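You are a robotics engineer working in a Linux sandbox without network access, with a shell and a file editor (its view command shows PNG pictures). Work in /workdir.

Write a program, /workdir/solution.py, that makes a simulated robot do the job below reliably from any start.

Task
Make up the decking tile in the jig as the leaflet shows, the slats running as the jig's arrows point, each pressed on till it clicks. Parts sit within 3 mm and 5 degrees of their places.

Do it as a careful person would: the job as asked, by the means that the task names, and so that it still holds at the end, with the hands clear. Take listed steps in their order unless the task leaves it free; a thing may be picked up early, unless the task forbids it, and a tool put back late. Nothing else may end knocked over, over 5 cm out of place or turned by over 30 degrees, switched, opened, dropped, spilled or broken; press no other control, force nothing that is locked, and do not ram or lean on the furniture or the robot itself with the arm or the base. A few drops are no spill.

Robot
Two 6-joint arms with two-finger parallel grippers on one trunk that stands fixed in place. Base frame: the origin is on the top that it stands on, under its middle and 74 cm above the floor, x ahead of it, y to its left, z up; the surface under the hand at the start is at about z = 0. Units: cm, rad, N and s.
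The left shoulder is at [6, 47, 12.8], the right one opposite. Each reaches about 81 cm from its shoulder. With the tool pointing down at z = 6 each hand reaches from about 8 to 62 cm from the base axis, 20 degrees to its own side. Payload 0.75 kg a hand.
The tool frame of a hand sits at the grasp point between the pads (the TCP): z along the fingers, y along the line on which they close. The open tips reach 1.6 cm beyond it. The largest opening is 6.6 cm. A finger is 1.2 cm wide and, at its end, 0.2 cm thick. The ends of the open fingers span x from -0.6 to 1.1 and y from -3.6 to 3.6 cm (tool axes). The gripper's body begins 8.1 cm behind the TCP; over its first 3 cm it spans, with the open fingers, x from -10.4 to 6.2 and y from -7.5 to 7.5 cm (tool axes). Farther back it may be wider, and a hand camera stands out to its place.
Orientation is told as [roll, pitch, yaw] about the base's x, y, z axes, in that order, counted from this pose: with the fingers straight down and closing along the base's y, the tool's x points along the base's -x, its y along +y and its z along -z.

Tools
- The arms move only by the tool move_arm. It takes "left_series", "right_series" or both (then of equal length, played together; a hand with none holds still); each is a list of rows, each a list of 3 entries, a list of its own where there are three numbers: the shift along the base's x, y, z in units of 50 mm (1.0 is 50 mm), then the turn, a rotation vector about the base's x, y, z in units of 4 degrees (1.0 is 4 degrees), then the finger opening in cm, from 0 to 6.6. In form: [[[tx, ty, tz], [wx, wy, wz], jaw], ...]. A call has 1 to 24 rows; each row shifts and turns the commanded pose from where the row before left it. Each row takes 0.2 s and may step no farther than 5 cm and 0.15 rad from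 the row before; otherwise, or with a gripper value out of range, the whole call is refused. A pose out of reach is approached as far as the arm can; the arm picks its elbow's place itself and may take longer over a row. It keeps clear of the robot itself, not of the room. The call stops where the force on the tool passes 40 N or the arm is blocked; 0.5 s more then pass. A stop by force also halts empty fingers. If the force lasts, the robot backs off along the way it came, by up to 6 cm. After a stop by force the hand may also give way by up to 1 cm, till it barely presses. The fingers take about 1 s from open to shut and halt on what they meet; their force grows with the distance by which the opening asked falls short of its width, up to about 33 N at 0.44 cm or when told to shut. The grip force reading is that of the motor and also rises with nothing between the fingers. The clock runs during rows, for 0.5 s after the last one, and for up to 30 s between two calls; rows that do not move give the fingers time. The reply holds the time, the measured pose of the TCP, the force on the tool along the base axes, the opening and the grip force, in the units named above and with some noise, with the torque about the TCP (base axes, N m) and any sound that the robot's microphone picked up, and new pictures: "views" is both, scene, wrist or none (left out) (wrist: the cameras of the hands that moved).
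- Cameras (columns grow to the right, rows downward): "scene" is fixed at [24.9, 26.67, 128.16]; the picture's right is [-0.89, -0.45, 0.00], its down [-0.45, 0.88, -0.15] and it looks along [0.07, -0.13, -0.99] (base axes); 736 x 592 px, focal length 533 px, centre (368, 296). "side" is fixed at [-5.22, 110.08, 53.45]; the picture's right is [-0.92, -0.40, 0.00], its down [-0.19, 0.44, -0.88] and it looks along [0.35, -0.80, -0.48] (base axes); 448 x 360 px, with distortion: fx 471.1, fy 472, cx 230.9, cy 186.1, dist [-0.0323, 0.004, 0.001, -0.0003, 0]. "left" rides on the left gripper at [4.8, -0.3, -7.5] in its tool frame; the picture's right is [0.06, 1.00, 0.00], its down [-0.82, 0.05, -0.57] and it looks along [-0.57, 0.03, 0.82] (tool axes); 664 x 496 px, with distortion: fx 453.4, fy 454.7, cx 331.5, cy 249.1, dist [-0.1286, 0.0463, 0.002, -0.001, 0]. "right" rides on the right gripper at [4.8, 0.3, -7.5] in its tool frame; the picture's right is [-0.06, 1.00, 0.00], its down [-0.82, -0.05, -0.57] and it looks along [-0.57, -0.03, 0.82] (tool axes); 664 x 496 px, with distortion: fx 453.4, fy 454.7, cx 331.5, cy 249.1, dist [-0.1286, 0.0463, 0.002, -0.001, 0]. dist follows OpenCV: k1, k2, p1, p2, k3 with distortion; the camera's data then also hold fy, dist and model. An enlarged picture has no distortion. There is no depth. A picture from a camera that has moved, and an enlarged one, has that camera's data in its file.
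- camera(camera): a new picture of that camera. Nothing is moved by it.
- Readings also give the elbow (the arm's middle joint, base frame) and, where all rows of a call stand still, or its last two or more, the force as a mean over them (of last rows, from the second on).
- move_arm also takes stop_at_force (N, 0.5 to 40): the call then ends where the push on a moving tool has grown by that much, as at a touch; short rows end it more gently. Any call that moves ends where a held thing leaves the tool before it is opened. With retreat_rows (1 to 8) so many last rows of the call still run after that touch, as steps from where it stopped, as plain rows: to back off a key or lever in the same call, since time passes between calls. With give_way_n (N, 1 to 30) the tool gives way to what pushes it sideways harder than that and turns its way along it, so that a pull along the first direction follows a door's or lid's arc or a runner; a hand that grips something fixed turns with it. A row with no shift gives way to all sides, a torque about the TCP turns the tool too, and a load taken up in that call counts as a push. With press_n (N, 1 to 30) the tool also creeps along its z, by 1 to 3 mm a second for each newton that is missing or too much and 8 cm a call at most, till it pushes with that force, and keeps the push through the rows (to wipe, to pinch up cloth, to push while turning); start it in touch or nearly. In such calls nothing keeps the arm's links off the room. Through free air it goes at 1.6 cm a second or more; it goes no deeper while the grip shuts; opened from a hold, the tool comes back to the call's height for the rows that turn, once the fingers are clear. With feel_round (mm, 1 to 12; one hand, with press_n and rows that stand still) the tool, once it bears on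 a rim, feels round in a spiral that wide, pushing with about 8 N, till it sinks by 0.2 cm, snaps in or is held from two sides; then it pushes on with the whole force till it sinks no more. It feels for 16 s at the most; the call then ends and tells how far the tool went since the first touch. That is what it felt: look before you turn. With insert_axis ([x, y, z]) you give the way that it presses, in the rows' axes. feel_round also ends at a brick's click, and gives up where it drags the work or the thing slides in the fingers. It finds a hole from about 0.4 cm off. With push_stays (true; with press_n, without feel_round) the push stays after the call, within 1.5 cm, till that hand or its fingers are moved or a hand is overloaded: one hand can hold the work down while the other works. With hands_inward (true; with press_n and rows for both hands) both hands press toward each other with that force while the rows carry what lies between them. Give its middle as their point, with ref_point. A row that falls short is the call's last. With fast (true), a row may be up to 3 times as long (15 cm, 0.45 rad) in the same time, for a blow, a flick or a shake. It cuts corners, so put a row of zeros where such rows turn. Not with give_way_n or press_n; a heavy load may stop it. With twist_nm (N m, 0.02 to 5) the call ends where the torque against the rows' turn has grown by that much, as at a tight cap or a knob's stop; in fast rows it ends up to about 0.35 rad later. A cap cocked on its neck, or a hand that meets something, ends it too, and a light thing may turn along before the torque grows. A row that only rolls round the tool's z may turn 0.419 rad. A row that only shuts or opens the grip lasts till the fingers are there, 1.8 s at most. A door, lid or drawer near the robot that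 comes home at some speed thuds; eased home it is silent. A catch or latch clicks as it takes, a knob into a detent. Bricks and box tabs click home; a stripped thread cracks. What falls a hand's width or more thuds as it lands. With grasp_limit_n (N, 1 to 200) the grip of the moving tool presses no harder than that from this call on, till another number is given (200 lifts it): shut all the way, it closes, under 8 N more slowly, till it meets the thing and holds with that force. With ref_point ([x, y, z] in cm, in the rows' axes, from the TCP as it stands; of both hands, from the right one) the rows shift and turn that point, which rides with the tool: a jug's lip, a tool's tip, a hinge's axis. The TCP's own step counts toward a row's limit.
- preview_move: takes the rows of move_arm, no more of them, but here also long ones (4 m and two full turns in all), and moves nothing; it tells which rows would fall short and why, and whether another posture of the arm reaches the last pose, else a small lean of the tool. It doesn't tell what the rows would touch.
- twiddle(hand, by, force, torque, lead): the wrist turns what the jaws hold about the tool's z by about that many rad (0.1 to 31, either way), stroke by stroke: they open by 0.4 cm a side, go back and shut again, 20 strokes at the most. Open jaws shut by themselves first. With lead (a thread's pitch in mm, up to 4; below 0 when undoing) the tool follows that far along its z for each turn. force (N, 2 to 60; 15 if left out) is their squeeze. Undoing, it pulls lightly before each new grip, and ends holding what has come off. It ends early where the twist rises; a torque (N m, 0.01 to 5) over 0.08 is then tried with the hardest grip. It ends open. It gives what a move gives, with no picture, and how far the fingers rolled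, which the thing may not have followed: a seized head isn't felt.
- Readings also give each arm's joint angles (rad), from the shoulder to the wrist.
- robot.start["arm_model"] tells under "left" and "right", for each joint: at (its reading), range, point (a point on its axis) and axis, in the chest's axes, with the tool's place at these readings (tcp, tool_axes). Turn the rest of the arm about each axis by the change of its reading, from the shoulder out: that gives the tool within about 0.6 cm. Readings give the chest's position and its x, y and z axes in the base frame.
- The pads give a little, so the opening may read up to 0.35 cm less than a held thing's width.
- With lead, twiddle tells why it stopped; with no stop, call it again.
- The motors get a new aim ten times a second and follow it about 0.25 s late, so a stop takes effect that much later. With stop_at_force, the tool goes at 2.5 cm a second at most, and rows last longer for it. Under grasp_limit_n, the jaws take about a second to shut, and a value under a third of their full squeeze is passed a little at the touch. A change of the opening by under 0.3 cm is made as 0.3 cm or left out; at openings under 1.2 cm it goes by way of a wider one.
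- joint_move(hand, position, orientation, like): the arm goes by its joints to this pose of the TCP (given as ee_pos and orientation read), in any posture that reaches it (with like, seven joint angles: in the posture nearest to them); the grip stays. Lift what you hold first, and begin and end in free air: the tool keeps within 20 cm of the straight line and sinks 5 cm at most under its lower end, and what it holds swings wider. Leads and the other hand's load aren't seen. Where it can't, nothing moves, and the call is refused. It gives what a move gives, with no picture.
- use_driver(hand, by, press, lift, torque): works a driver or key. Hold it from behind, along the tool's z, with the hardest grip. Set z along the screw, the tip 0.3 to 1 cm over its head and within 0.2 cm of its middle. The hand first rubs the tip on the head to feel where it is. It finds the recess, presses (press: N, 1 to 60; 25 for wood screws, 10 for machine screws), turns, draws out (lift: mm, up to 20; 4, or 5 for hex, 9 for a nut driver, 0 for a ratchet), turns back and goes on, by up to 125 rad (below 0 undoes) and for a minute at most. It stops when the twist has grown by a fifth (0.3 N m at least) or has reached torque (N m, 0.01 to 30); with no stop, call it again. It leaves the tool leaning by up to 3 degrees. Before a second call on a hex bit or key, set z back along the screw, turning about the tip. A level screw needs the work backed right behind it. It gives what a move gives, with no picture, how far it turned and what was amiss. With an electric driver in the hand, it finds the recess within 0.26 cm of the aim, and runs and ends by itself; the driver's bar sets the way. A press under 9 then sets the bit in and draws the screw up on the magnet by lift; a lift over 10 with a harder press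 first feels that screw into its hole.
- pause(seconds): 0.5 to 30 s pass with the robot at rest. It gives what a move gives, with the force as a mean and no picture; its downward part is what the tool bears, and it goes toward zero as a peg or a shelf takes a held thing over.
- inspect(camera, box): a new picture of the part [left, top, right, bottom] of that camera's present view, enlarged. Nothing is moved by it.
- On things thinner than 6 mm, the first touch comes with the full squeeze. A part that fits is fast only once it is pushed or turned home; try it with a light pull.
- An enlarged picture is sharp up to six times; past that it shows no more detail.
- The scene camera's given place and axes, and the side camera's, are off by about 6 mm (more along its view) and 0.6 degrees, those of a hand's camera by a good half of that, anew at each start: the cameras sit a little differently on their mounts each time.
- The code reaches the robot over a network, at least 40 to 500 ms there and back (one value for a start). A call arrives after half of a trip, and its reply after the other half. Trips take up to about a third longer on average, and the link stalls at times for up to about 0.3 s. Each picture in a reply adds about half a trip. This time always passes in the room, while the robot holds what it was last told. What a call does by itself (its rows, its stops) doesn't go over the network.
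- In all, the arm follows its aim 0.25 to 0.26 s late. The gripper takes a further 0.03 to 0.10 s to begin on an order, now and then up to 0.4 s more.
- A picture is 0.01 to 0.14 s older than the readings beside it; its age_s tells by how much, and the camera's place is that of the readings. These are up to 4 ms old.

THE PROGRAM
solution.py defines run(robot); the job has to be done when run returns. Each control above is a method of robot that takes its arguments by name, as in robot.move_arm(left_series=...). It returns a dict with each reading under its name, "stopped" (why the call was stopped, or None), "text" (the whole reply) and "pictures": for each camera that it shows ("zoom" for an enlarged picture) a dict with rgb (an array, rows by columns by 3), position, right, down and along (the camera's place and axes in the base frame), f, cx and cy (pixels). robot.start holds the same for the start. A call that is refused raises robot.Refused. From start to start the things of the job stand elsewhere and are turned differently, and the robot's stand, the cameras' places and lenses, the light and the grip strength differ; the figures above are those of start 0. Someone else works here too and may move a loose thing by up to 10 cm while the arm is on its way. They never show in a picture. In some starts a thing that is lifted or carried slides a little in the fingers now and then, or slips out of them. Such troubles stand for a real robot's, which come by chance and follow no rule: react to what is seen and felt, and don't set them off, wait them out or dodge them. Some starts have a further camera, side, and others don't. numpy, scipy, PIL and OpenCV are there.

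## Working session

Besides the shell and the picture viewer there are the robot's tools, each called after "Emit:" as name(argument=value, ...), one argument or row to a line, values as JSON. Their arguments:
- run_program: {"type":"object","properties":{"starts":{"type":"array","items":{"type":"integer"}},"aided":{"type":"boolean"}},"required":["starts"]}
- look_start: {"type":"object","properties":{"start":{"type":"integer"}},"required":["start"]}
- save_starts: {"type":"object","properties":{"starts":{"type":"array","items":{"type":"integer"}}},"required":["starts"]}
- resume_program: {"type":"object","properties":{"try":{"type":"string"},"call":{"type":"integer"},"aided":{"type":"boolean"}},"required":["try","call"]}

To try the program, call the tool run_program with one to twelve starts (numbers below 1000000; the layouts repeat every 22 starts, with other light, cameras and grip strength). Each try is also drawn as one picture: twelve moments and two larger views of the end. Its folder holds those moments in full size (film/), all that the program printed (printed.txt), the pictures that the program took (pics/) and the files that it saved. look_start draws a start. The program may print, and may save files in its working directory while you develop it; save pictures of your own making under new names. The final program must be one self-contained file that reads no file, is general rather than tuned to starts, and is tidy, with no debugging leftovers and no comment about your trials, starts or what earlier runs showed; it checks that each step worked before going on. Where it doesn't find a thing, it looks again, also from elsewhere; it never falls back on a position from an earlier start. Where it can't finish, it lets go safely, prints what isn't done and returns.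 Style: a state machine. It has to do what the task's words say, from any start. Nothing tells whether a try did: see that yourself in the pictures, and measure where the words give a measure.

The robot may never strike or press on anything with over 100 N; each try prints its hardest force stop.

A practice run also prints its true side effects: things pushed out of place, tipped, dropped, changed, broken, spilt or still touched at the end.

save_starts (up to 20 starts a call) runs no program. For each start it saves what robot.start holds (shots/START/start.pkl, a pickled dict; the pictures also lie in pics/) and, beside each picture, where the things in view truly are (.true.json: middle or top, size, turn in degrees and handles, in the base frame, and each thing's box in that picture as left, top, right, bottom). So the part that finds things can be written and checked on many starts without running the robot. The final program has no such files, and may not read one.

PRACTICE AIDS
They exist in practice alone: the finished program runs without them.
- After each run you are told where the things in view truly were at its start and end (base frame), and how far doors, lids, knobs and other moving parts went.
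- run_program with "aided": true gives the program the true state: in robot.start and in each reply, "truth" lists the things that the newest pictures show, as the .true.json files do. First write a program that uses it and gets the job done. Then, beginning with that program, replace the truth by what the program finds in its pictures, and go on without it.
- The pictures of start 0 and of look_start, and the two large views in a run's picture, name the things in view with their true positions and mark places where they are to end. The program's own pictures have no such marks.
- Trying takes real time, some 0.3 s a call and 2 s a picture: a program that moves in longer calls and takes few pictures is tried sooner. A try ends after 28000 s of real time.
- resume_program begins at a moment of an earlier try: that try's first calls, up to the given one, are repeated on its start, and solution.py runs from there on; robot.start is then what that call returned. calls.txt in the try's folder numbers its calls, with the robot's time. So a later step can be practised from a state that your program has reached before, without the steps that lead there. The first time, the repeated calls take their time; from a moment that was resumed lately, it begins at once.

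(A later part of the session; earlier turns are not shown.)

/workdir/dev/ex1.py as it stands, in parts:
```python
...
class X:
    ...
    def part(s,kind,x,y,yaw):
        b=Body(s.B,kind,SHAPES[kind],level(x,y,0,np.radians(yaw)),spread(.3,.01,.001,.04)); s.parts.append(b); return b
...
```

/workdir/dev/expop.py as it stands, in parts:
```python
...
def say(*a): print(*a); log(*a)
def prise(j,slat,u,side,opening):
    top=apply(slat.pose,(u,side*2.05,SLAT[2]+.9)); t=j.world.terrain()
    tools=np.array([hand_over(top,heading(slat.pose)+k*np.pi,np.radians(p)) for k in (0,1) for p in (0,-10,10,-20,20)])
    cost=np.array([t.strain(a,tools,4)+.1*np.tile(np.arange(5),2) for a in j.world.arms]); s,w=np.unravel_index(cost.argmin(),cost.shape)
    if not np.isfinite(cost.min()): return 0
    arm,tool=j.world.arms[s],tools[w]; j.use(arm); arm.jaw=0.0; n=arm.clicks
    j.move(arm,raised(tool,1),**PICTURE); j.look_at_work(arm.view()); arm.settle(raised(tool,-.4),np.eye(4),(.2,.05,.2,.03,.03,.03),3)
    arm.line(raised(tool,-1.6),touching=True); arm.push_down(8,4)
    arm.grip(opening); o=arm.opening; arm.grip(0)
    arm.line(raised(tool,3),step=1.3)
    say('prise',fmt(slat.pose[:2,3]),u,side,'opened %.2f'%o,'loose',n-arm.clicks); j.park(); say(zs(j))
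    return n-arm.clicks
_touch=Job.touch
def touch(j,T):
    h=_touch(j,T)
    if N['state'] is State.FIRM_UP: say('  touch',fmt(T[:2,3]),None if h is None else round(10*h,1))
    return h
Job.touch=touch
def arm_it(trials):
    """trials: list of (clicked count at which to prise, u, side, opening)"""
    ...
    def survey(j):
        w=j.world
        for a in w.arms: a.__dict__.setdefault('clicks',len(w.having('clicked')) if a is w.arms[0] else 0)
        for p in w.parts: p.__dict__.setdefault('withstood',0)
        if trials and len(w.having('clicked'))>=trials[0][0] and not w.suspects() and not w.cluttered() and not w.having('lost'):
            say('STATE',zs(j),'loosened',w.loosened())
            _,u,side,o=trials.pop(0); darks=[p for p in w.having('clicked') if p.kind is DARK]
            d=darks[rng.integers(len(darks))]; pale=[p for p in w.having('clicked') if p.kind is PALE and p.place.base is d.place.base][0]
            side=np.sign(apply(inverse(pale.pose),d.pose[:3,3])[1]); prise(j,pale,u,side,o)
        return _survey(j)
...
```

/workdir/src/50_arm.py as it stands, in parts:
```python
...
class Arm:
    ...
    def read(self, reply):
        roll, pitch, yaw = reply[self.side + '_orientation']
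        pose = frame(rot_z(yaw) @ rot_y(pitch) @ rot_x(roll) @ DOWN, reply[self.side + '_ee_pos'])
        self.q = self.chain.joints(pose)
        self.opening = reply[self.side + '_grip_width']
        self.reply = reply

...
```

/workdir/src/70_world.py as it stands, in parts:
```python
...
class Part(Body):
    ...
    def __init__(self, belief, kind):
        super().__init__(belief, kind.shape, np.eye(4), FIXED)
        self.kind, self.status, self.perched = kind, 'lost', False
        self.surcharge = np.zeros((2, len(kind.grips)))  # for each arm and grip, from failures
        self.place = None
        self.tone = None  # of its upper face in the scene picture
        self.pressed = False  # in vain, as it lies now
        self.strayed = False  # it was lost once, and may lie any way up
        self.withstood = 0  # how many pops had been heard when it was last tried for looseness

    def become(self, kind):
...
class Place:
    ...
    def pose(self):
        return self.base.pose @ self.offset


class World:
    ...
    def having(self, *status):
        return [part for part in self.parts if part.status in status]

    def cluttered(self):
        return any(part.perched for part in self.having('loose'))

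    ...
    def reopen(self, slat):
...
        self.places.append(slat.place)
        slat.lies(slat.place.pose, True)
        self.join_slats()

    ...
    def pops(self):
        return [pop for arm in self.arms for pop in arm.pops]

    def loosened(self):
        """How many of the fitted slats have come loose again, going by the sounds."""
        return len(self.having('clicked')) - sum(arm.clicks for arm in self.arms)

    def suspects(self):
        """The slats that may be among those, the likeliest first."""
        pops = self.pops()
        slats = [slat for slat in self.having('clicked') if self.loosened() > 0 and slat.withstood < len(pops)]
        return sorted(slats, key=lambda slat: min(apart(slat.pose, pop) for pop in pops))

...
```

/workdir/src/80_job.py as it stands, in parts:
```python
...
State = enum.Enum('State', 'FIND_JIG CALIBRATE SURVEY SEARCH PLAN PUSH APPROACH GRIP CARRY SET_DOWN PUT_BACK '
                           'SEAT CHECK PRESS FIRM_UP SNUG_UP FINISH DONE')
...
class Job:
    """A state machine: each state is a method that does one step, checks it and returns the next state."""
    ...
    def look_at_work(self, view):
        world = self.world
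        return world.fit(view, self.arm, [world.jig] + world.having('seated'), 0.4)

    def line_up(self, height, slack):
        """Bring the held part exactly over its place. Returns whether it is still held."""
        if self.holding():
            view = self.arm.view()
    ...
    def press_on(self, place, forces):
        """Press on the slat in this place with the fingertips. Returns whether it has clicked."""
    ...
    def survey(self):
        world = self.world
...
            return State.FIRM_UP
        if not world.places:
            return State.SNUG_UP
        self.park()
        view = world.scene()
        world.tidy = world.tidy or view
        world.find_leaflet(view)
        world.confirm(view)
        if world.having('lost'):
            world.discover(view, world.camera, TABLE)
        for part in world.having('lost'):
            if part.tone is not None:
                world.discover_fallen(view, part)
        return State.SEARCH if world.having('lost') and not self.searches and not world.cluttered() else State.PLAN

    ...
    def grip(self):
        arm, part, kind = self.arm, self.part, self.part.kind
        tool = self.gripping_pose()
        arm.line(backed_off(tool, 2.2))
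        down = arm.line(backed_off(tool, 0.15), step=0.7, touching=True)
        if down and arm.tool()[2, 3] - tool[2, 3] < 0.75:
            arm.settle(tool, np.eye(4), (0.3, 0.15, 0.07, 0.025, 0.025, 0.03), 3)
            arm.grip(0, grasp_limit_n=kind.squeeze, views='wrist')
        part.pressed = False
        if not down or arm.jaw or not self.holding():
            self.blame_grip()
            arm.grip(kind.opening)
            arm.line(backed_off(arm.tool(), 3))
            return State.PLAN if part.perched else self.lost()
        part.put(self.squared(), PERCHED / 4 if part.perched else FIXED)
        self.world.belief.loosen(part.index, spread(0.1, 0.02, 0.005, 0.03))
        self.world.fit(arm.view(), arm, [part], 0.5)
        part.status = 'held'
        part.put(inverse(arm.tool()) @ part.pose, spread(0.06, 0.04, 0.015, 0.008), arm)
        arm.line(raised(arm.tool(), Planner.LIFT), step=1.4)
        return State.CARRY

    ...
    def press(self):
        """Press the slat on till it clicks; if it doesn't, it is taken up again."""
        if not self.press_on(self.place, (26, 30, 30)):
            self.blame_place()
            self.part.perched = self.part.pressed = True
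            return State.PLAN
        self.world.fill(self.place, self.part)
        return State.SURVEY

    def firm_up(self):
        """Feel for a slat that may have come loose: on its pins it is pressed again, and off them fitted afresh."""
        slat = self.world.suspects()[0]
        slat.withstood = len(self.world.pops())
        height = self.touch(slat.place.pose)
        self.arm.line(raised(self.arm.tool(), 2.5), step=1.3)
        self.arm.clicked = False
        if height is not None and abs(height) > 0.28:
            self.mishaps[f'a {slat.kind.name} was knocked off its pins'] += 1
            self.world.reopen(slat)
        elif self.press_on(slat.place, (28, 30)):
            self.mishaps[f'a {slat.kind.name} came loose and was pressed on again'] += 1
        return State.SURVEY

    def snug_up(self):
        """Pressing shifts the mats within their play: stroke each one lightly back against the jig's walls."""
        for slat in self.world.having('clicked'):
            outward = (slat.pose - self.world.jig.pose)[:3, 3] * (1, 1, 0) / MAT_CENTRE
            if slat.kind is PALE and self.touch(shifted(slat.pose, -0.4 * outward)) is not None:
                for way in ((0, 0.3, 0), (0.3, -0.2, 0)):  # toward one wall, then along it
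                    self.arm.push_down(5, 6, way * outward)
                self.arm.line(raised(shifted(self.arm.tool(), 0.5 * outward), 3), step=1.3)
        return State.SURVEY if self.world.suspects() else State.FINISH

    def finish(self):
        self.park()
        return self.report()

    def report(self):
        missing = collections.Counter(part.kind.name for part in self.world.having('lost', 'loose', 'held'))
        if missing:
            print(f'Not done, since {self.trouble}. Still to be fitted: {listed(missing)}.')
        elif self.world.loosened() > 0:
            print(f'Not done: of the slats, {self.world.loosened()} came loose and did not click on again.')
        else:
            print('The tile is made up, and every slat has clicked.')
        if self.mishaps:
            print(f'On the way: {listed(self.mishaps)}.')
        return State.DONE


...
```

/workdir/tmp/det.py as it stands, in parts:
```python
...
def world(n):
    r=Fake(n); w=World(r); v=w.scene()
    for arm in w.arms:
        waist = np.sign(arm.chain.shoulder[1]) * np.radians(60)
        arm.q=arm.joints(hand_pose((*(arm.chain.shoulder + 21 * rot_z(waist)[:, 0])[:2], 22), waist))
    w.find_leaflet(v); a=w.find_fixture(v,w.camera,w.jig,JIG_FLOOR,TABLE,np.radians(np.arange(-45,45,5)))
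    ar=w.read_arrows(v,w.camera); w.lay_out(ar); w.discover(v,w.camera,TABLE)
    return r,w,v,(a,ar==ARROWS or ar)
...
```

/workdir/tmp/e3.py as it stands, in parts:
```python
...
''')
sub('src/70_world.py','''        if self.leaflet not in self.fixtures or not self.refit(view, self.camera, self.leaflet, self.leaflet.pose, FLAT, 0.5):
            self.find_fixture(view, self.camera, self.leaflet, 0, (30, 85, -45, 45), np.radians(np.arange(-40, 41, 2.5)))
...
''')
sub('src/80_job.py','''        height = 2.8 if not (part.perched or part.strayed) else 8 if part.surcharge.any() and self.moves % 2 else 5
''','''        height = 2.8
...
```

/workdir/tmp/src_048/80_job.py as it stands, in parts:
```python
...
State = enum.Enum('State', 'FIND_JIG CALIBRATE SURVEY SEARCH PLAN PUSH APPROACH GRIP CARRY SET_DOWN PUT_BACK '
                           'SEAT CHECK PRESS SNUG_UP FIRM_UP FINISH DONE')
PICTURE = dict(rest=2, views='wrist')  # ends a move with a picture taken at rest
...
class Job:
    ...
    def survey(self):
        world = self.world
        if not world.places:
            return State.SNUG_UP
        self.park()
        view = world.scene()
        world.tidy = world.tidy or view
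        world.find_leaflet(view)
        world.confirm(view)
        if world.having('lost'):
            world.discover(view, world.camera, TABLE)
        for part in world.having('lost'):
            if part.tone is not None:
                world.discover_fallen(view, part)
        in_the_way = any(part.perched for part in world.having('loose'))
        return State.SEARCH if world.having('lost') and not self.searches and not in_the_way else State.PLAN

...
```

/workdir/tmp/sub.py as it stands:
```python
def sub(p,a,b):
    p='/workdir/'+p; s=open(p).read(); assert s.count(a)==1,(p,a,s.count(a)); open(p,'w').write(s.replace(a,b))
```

```bash
cd /workdir && grep -n "stopped" runs/054_start129/log.txt | cut -c1-170; awk '/prise \[34.4/,0' runs/054_start129/log.txt | cut -c1-170 | head -90
```

```text
46:    #556 stopped in row 5 (left hand): the force on the tool passed its limit at 44 N (the readings are from after the stop)
50:    #560 stopped in row 5 (left hand): the force on the tool passed its limit at 48 N (the readings are from after the stop)
58:    #568 stopped in row 5 (left hand): the force on the tool passed its limit at 44 N (the readings are from after the stop)
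62:    #572 stopped in row 5 (left hand): the force on the tool passed its limit at 45 N (the readings are from after the stop)
78:    #592 stopped in row 6 (left hand): the force on the tool passed its limit at 44 N (the readings are from after the stop)
82:    #596 stopped in row 5 (left hand): the force on the tool passed its limit at 44 N (the readings are from after the stop)
162:    #705 stopped in row 5 (left hand): the force on the tool passed its limit at 47 N (the readings are from after the stop)
166:    #709 stopped in row 5 (left hand): the force on the tool passed its limit at 50 N (the readings are from after the stop)
193:    #745 stopped in row 6 (left hand): the force on the tool passed its limit at 43 N (the readings are from after the stop)
261:    #824 stopped in row 5 (left hand): the force on the tool passed its limit at 46 N (the readings are from after the stop)
265:    #828 stopped in row 5 (left hand): the force on the tool passed its limit at 46 N (the readings are from after the stop)
294:    #844 stopped in row 6 (left hand): the force on the tool passed its limit at 46 N (the readings are from after the stop)
298:    #848 stopped in row 6 (left hand): the force on the tool passed its limit at 46 N (the readings are from after the stop)
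322:    #865 stopped in row 6 (left hand): the force on the tool passed its limit at 46 N (the readings are from after the stop)
326:    #869 stopped in row 6 (left hand): the force on the tool passed its limit at 47 N (the readings are from after the stop)
349:    #885 stopped in row 5 (left hand): the force on the tool passed its limit at 47 N (the readings are from after the stop)
352:    #889 stopped in row 6 (left hand): the force on the tool passed its limit at 45 N (the readings are from after the stop)
prise [34.4 3.7] 4 1.0 opened 2.00 loose 3
[('dark', [38.0, 3.6, 3.9], 90.0), ('pale', [33.8, 3.6, 3.9], 90.0)]
FIRM_UP #807 t=329 call=324 sim=1797
    MATS FIRM_UP jaw 0.0 (1, 1) [-1 0] -> [33.8 16.1] left dark slat at [6.3 10.4]
    MATS FIRM_UP jaw 0.0 (-1, 1) [1 0] -> [21.3 16.1] left dark slat at [6.3 10.4]
    MATS FIRM_UP jaw 0.0 (-1, 1) [-1 0] -> [21.2 16.1] left dark slat at [6.3 10.4]
    pressed 5 [-84.5 -39.9 33.7] [-1.6, 1.7, 7.9] True
  touch [25.9 16.2] 15.6
SURVEY #812 t=338 call=333 sim=1809
PLAN #815 t=343 call=338 sim=1817
  == dark13 [25.9 16.2 2.9 90.3 0.1] left pitch 0 off [0 0 0.8] PERCHED
APPROACH #815 t=345 call=338 sim=1817
    #816  heard: thud
    ov4 #817  jig  0.64 [-2.1 -0.8 -0.1 -0.2 0 -0.2]
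    ov5 #817  dark13  1.00 [-1 0.2 1.3 0 -0.3 0.4]
PRESS #817 t=351 call=343 sim=1829
    MATS PRESS jaw 1.5 (-1, 1) [1 -1] -> [21.3 16] left dark slat at [-2.1 6.2]
    pressed 26 [-1.6 -1.3 17.9] [-4.6, 6.1, 27.9] False
    MATS PRESS jaw 1.5 (-1, 1) [0 1] -> [21.3 16.1] left dark slat at [-2.1 6.2]
    #824 stopped in row 5 (left hand): the force on the tool passed its limit at 46 N (the readings are from after the stop)
    MATS PRESS jaw 1.5 (-1, 1) [0 -1] -> [21.3 16] left dark slat at [-2.1 6.2]
    pressed 30 [-1.4 0.7 18] [0.7, 0.2, 4.2] False
    MATS PRESS jaw 1.5 (-1, 1) [0 1] -> [21.3 16.1] left dark slat at [-2.1 6.2]
    #828 stopped in row 5 (left hand): the force on the tool passed its limit at 46 N (the readings are from after the stop)
    MATS PRESS jaw 1.5 (-1, 1) [0 -1] -> [21.3 16] left dark slat at [-2.1 6.2]
    pressed 30 [-1.1 0.3 18.1] [0.7, 0.3, 4.9] False
    MATS PRESS jaw 1.5 (-1, 1) [0 1] -> [21.3 16.1] left dark slat at [-2.1 6.2]
  !! PRESS -> PLAN
PLAN #829 t=365 call=357 sim=1849
  == dark13 [25.9 16.1 3 90.7 0.4] left pitch 0 off [0 0 0.8] PERCHED
APPROACH #829 t=367 call=357 sim=1849
    ov6 #830  jig  0.58 [1 -0.2 0.4 -0.1 -0.1 0]
    ov7 #830  dark13  1.00 [-0.2 0.2 -0.4 0.2 0.3 0]
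GRIP #830 t=369 call=359 sim=1853
    settle 1.0 in 1 [-0.7 0.1 0.7 0.1 0 0]
    MATS GRIP jaw 0.0 (-1, 1) [2 0] -> [21.5 16.1] left dark slat at [-2.1 6.2]
    MATS GRIP jaw 0.0 (-1, -1) [0 1] -> [21.2 3.7] left dark slat at [-2.1 6.2]
    MATS GRIP jaw 0.0 (1, 1) [1 0] -> [33.9 16.1] left dark slat at [-2.1 6.2]
    grip 0 -> 0.0
    MATS GRIP jaw 5.0 (-1, 1) [-4 0] -> [21.1 16.1] left dark slat at [-2.1 6.2]
    grip 5.0 -> 5.02
  !! GRIP -> PLAN
PLAN #836 t=377 call=367 sim=1862
  == dark13 [25.9 16.1 3 90.7 0.2] left pitch 10 off [0 0 0.8] PERCHED
APPROACH #836 t=379 call=367 sim=1862
    ov8 #837  jig  0.71 [-1.8 -0.7 0.3 0 0.1 -0.1]
    ov9 #837  dark13  1.00 [0.7 0.3 -0.6 0 -0.3 -0.1]
PRESS #837 t=381 call=369 sim=1867
    MATS PRESS jaw 1.5 (-1, 1) [1 -1] -> [21.2 16] left dark slat at [-2.1 6.2]
    MATS PRESS jaw 1.5 (-1, -1) [0 -1] -> [21.2 3.6] left dark slat at [-2.1 6.2]
    pressed 26 [-0.5 -0.3 17.4] [-6.3, 9.6, 27.3] False
    MATS PRESS jaw 1.5 (-1, 1) [0 1] -> [21.2 16.1] left dark slat at [-2.1 6.2]
    #844 stopped in row 6 (left hand): the force on the tool passed its limit at 46 N (the readings are from after the stop)
    MATS PRESS jaw 1.5 (-1, 1) [0 -1] -> [21.2 16] left dark slat at [-2.1 6.2]
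    pressed 30 [-0.7 -0.5 17.6] [-0.1, -0.3, 5.8] False
    MATS PRESS jaw 1.5 (-1, 1) [0 1] -> [21.2 16.1] left dark slat at [-2.1 6.2]
    #848 stopped in row 6 (left hand): the force on the tool passed its limit at 46 N (the readings are from after the stop)
    MATS PRESS jaw 1.5 (-1, 1) [0 -1] -> [21.2 16] left dark slat at [-2.1 6.2]
    pressed 30 [-0.7 -1.4 17.6] [-0.6, 0.1, 4.5] False
    MATS PRESS jaw 1.5 (-1, 1) [0 1] -> [21.2 16.1] left dark slat at [-2.1 6.2]
  !! PRESS -> PLAN
PLAN #849 t=395 call=383 sim=1887
  == dark13 [25.8 16.2 2.9 90.7 0.4] left pitch 10 off [0 0 0.8] PERCHED
APPROACH #849 t=397 call=383 sim=1887
    ov10 #850  jig  0.81 [1.1 -0.4 1.5 -0.1 -0.2 0]
    ov11 #850  dark13  1.00 [-0.1 0.7 -1 0 -0.2 0]
GRIP #850 t=400 call=386 sim=1892
    settle 0.6 in 2 [0.9 0 -0.4 0.2 0 0]
    grip 0 -> 0.0
    grip 5.0 -> 4.95
  !! GRIP -> PLAN
PLAN #857 t=405 call=390 sim=1902
  == dark13 [25.8 16.2 2.8 90.7 0.7] left pitch -10 off [0 0 0.8] PERCHED
APPROACH #857 t=407 call=390 sim=1902
    ov12 #858  jig  0.65 [-0.4 -1.3 1.7 -0.2 -0.2 -0.1]
    ov13 #858  dark13  1.00 [0.6 0.1 -0.2 0.4 0.3 -0.1]
PRESS #858 t=409 call=393 sim=1907
    MATS PRESS jaw 1.5 (-1, 1) [0 -1] -> [21.2 16] left dark slat at [-2.1 6.2]
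    pressed 26 [0.3 -0.4 15.3] [-5.1, 8.6, 27.2] False
    MATS PRESS jaw 1.5 (-1, 1) [0 1] -> [21.2 16.1] left dark slat at [-2.1 6.2]
    #865 stopped in row 6 (left hand): the force on the tool passed its limit at 46 N (the readings are from after the stop)
    MATS PRESS jaw 1.5 (-1, 1) [1 -1] -> [21.3 16] left dark slat at [-2.1 6.2]
    pressed 30 [-0.7 -0.8 15.5] [0.1, -0.7, 5.1] False
    MATS PRESS jaw 1.5 (-1, 1) [0 1] -> [21.3 16.1] left dark slat at [-2.1 6.2]
    #869 stopped in row 6 (left hand): the force on the tool passed its limit at 47 N (the readings are from after the stop)
    MATS PRESS jaw 1.5 (-1, 1) [0 -1] -> [21.3 16] left dark slat at [-2.1 6.2]
    pressed 30 [0.1 -0.1 15.6] [1.1, -1.0, 4.8] False
    MATS PRESS jaw 1.5 (-1, 1) [0 1] -> [21.3 16.1] left dark slat at [-2.1 6.2]
  !! PRESS -> PLAN
PLAN #870 t=424 call=407 sim=1927
```

View /workdir/runs/054_start129/film.png

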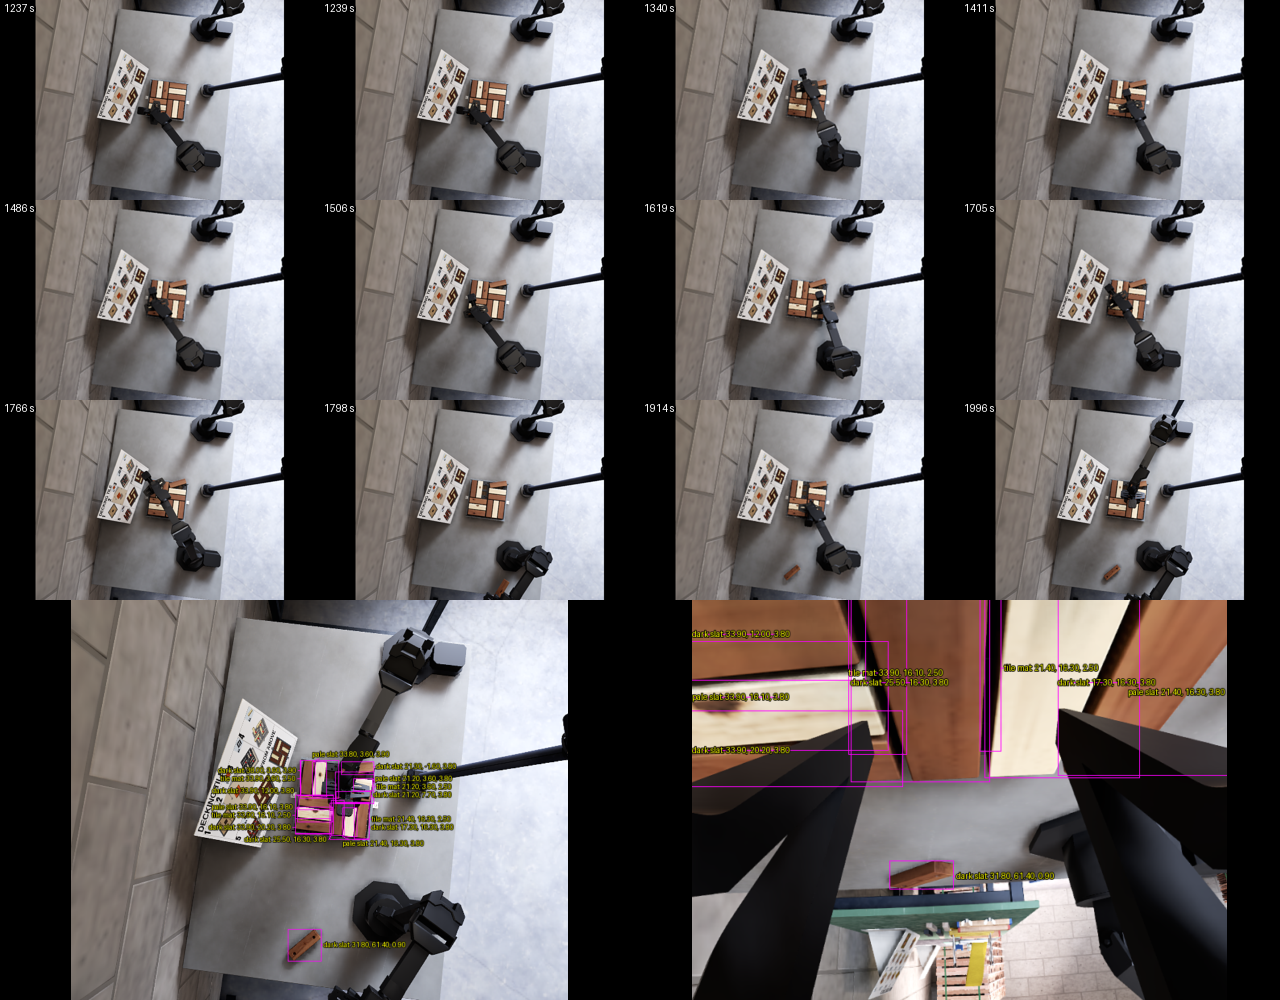

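```bash
cd /workdir && cp tmp/src_048/80_job.py src/80_job.py && cd tmp && cat > e.py <<'E'
from sub import sub
A,W,J='src/50_arm.py','src/70_world.py','src/80_job.py'
sub(W,"""        self.withstood = 0  # how many pops had been heard when it was last tried for looseness
""","""        self.doubted = False  # it has clicked, but may have come loose since
        self.withstood = 0  # how many pops had been heard when it was last doubted
""")
sub(W,'''"""The slat has left its pins, and its place is to be filled again."""
        self.places.append(slat.place)
''','''"""Count a slat as not yet fitted, since it may have come loose."""
        self.places.append(slat.place)
        slat.doubted, slat.withstood = True, len(self.pops())
''')
sub(J,"""        world = self.world
        if not world.places:
            return State.SNUG_UP
""","""        world = self.world
        if world.suspects() and not world.having('lost') and not world.cluttered():
            return State.RECHECK
        if not world.places:
            return State.SNUG_UP
""")
sub(J,"""        in_the_way = any(part.perched for part in world.having('loose'))
        return State.SEARCH if world.having('lost') and not self.searches and not in_the_way else State.PLAN""","""        return State.SEARCH if world.having('lost') and not self.searches and not world.cluttered() else State.PLAN""")
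sub(J,"""        part.status = 'held'
""","""        part.status, part.doubted = 'held', False
""")
sub(J,'''        """Press the slat on till it clicks; if it doesn't, it is taken up again."""
        if not self.press_on(self.place, (26, 30, 30)):
''','''        """Press the slat on till it clicks; if it doesn't, and never has, it is taken up again."""
        if self.part.doubted:
            self.press_on(self.place, (26,))
        elif not self.press_on(self.place, (26, 29, 29)):
''')
s=open('/workdir/'+J).read()
a=s.index("    def firm_up(self):"); b=s.index("    def finish(self):")
s=s[:a]+s[b:]
open('/workdir/'+J,'w').write(s)
sub(J,"""        return State.FIRM_UP
""","""        return State.SURVEY if self.world.suspects() else State.FINISH
""")
sub(J,"""    def snug_up(self):""",'''    def recheck(self):
        """A slat was heard to come loose: the likeliest one is looked at, and pressed on or fitted afresh."""
        self.world.reopen(self.world.suspects()[0])
        for arm in self.world.arms:
            arm.clicked = False
        return State.PLAN

    def snug_up(self):''')
sub(J,"'SEAT CHECK PRESS SNUG_UP FIRM_UP FINISH DONE'","'SEAT CHECK PRESS RECHECK SNUG_UP FINISH DONE'")
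sub(J,"""        else:
            print('The tile is made up, and every slat has clicked.')""","""        elif self.world.loosened() > 0:
            print(f'Not done: of the slats, {self.world.loosened()} came loose and did not click on again.')
        else:
            print('The tile is made up, and every slat has clicked.')""")
sub(J,"""        if self.mishaps:
""","""        if self.world.pops():
            self.mishaps['something was heard to come loose'] = len(self.world.pops())
        if self.mishaps:
""")
sub('dev/expop.py',"""_touch=Job.touch
def touch(j,T):
    h=_touch(j,T)
    if N['state'] is State.FIRM_UP: say('  touch',fmt(T[:2,3]),None if h is None else round(10*h,1))
    return h
Job.touch=touch
""","""_press=Job.press
def press(j):
    n=sum(a.clicks for a in j.world.arms); d=j.part.doubted; r=_press(j)
    if j.part.withstood: say('  press',fmt(j.place.pose[:2,3]),'doubted' if d else 'refitted',sum(a.clicks for a in j.world.arms)-n)
    return r
Job.press=press
""")
sub('dev/expop.py',"p.__dict__.setdefault('withstood',0)","p.__dict__.setdefault('withstood',0); p.__dict__.setdefault('doubted',False)\n        j.__dict__.setdefault('pushed_from',np.eye(4))")
sub('dev/expop.py',"o=arm.opening; arm.grip(0)","o=arm.opening; arm.grip(.6)")
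E
python e.py; cd ..; awk 'length>120{print FILENAME": "FNR}' src/*.py
cat > solution.py <<'E'
import sys; sys.path.insert(0,'/workdir/dev')
import expop, hooks
expop.arm_it([(12,-4.5,1,1.2),(12,0,1,1.5),(12,3,1,1.5),(12,0,1,2.0)])
def run(robot): hooks.run(robot,resume='/workdir/runs/045_start129/ck490S.pkl',odd=10)
E
```

```text
(no output)
```

Emit:
resume_program(
  try="045_start129",
  call=490,
  aided=true,
)

```text
start 129: the program ran to its end; ended at 1485 s after 105 calls; force stops 0; side effects: none; picture: runs/055_start129/film.png
truly, at the start (base frame, cm): corner joiner middle [51.7, 37.6, 0.9], turned 0.0 degrees; tile mat middle [23.0, 54.7, 1.1], turned -139.0 degrees; tile mat middle [-0.5, 25.9, 1.1], turned 53.0 degrees; tile mat middle [25.8, 35.5, 1.1], turned -86.0 degrees; tile mat middle [48.9, 50.4, 1.1], turned 8.0 degrees; dark slat middle [3.2, -11.8, 0.9], turned -2.0 degrees; pale slat middle [19.1, -33.3, 0.9], turned -98.0 degrees; dark slat middle [25.2, -28.1, 0.9], turned -92.0 degrees; dark slat middle [61.5, -28.0, 0.9], turned 90.0 degrees; pale slat middle [36.0, -12.5, 0.9], turned -106.0 degrees; dark slat middle [-2.2, -23.6, 0.9], turned -75.0 degrees; dark slat middle [16.2, -10.7, 0.9], turned -74.0 degrees; pale slat middle [49.6, -22.4, 0.9], turned -2.0 degrees; dark slat middle [32.4, -29.0, 0.9], turned -99.0 degrees; dark slat middle [53.5, -32.2, 0.9], turned -92.0 degrees; pale slat middle [29.0, -10.5, 0.9], turned -88.0 degrees
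truly, at the end (base frame, cm): tile mat middle [21.2, 16.3, 2.5], turned -90.0 degrees; tile mat middle [21.2, 3.7, 2.5], turned 180.0 degrees; tile mat middle [33.9, 3.6, 2.5], turned -90.0 degrees; tile mat middle [33.9, 16.2, 2.5], turned 0.0 degrees; dark slat middle [33.9, 12.1, 3.8], turned 0.0 degrees; pale slat middle [33.9, 16.2, 3.8], turned -180.0 degrees; dark slat middle [21.2, 7.8, 3.8], turned 180.0 degrees; dark slat middle [17.1, 16.3, 3.8], turned 90.0 degrees; pale slat middle [21.2, 3.7, 3.8], turned 180.0 degrees; dark slat middle [33.9, 20.3, 3.8], turned -180.0 degrees; dark slat middle [29.8, 3.7, 3.8], turned -90.0 degrees; pale slat middle [21.2, 16.3, 3.8], turned 90.0 degrees; dark slat middle [21.1, -0.4, 3.8], turned 180.0 degrees; dark slat middle [38.0, 3.6, 3.8], turned 90.0 degrees; pale slat middle [33.9, 3.6, 3.8], turned 90.0 degrees; dark slat middle [25.3, 16.3, 3.8], turned -90.0 degrees
STATE [] loosened 0
prise [21.9 3.6] -4.5 1.0 opened 0.29 loose 2
[('dark', [21.3, 7.9, 4.2], -177.0), ('pale', [21.2, 3.5, 4.2], 178.0)]
  press [21.7 7.8] refitted 1
  press [21.8 3.7] refitted 1
STATE [] loosened 0
prise [21.6 16.3] 0 -1.0 opened 0.24 loose 2
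[('pale', [21.3, 16.2, 3.9], 90.0), ('dark', [25.4, 16.3, 3.9], -90.0)]
  press [25.8 16.3] doubted 1
  press [21.7 16.2] doubted 1
STATE [] loosened 0
prise [34.4 3.7] 3 1.0 opened 1.50 loose 0
[]
The tile is made up, and every slat has clicked.
On the way: something was heard to come loose (2 x).
moves 29 calls 595 real 148
```

```bash
cd /workdir && cp -r src tmp/src_055 && cat > solution.py <<'E'
import sys; sys.path.insert(0,'/workdir/dev')
import expop, hooks
expop.arm_it([(6,-3.5,1,1.2),(9,0,1,1.5),(12,4,1,1.5)])
def run(robot): hooks.run(robot,stop=lambda j,s: j.moves>=70,odd=14,drop=.1)
E
```

```text
(no output)
```

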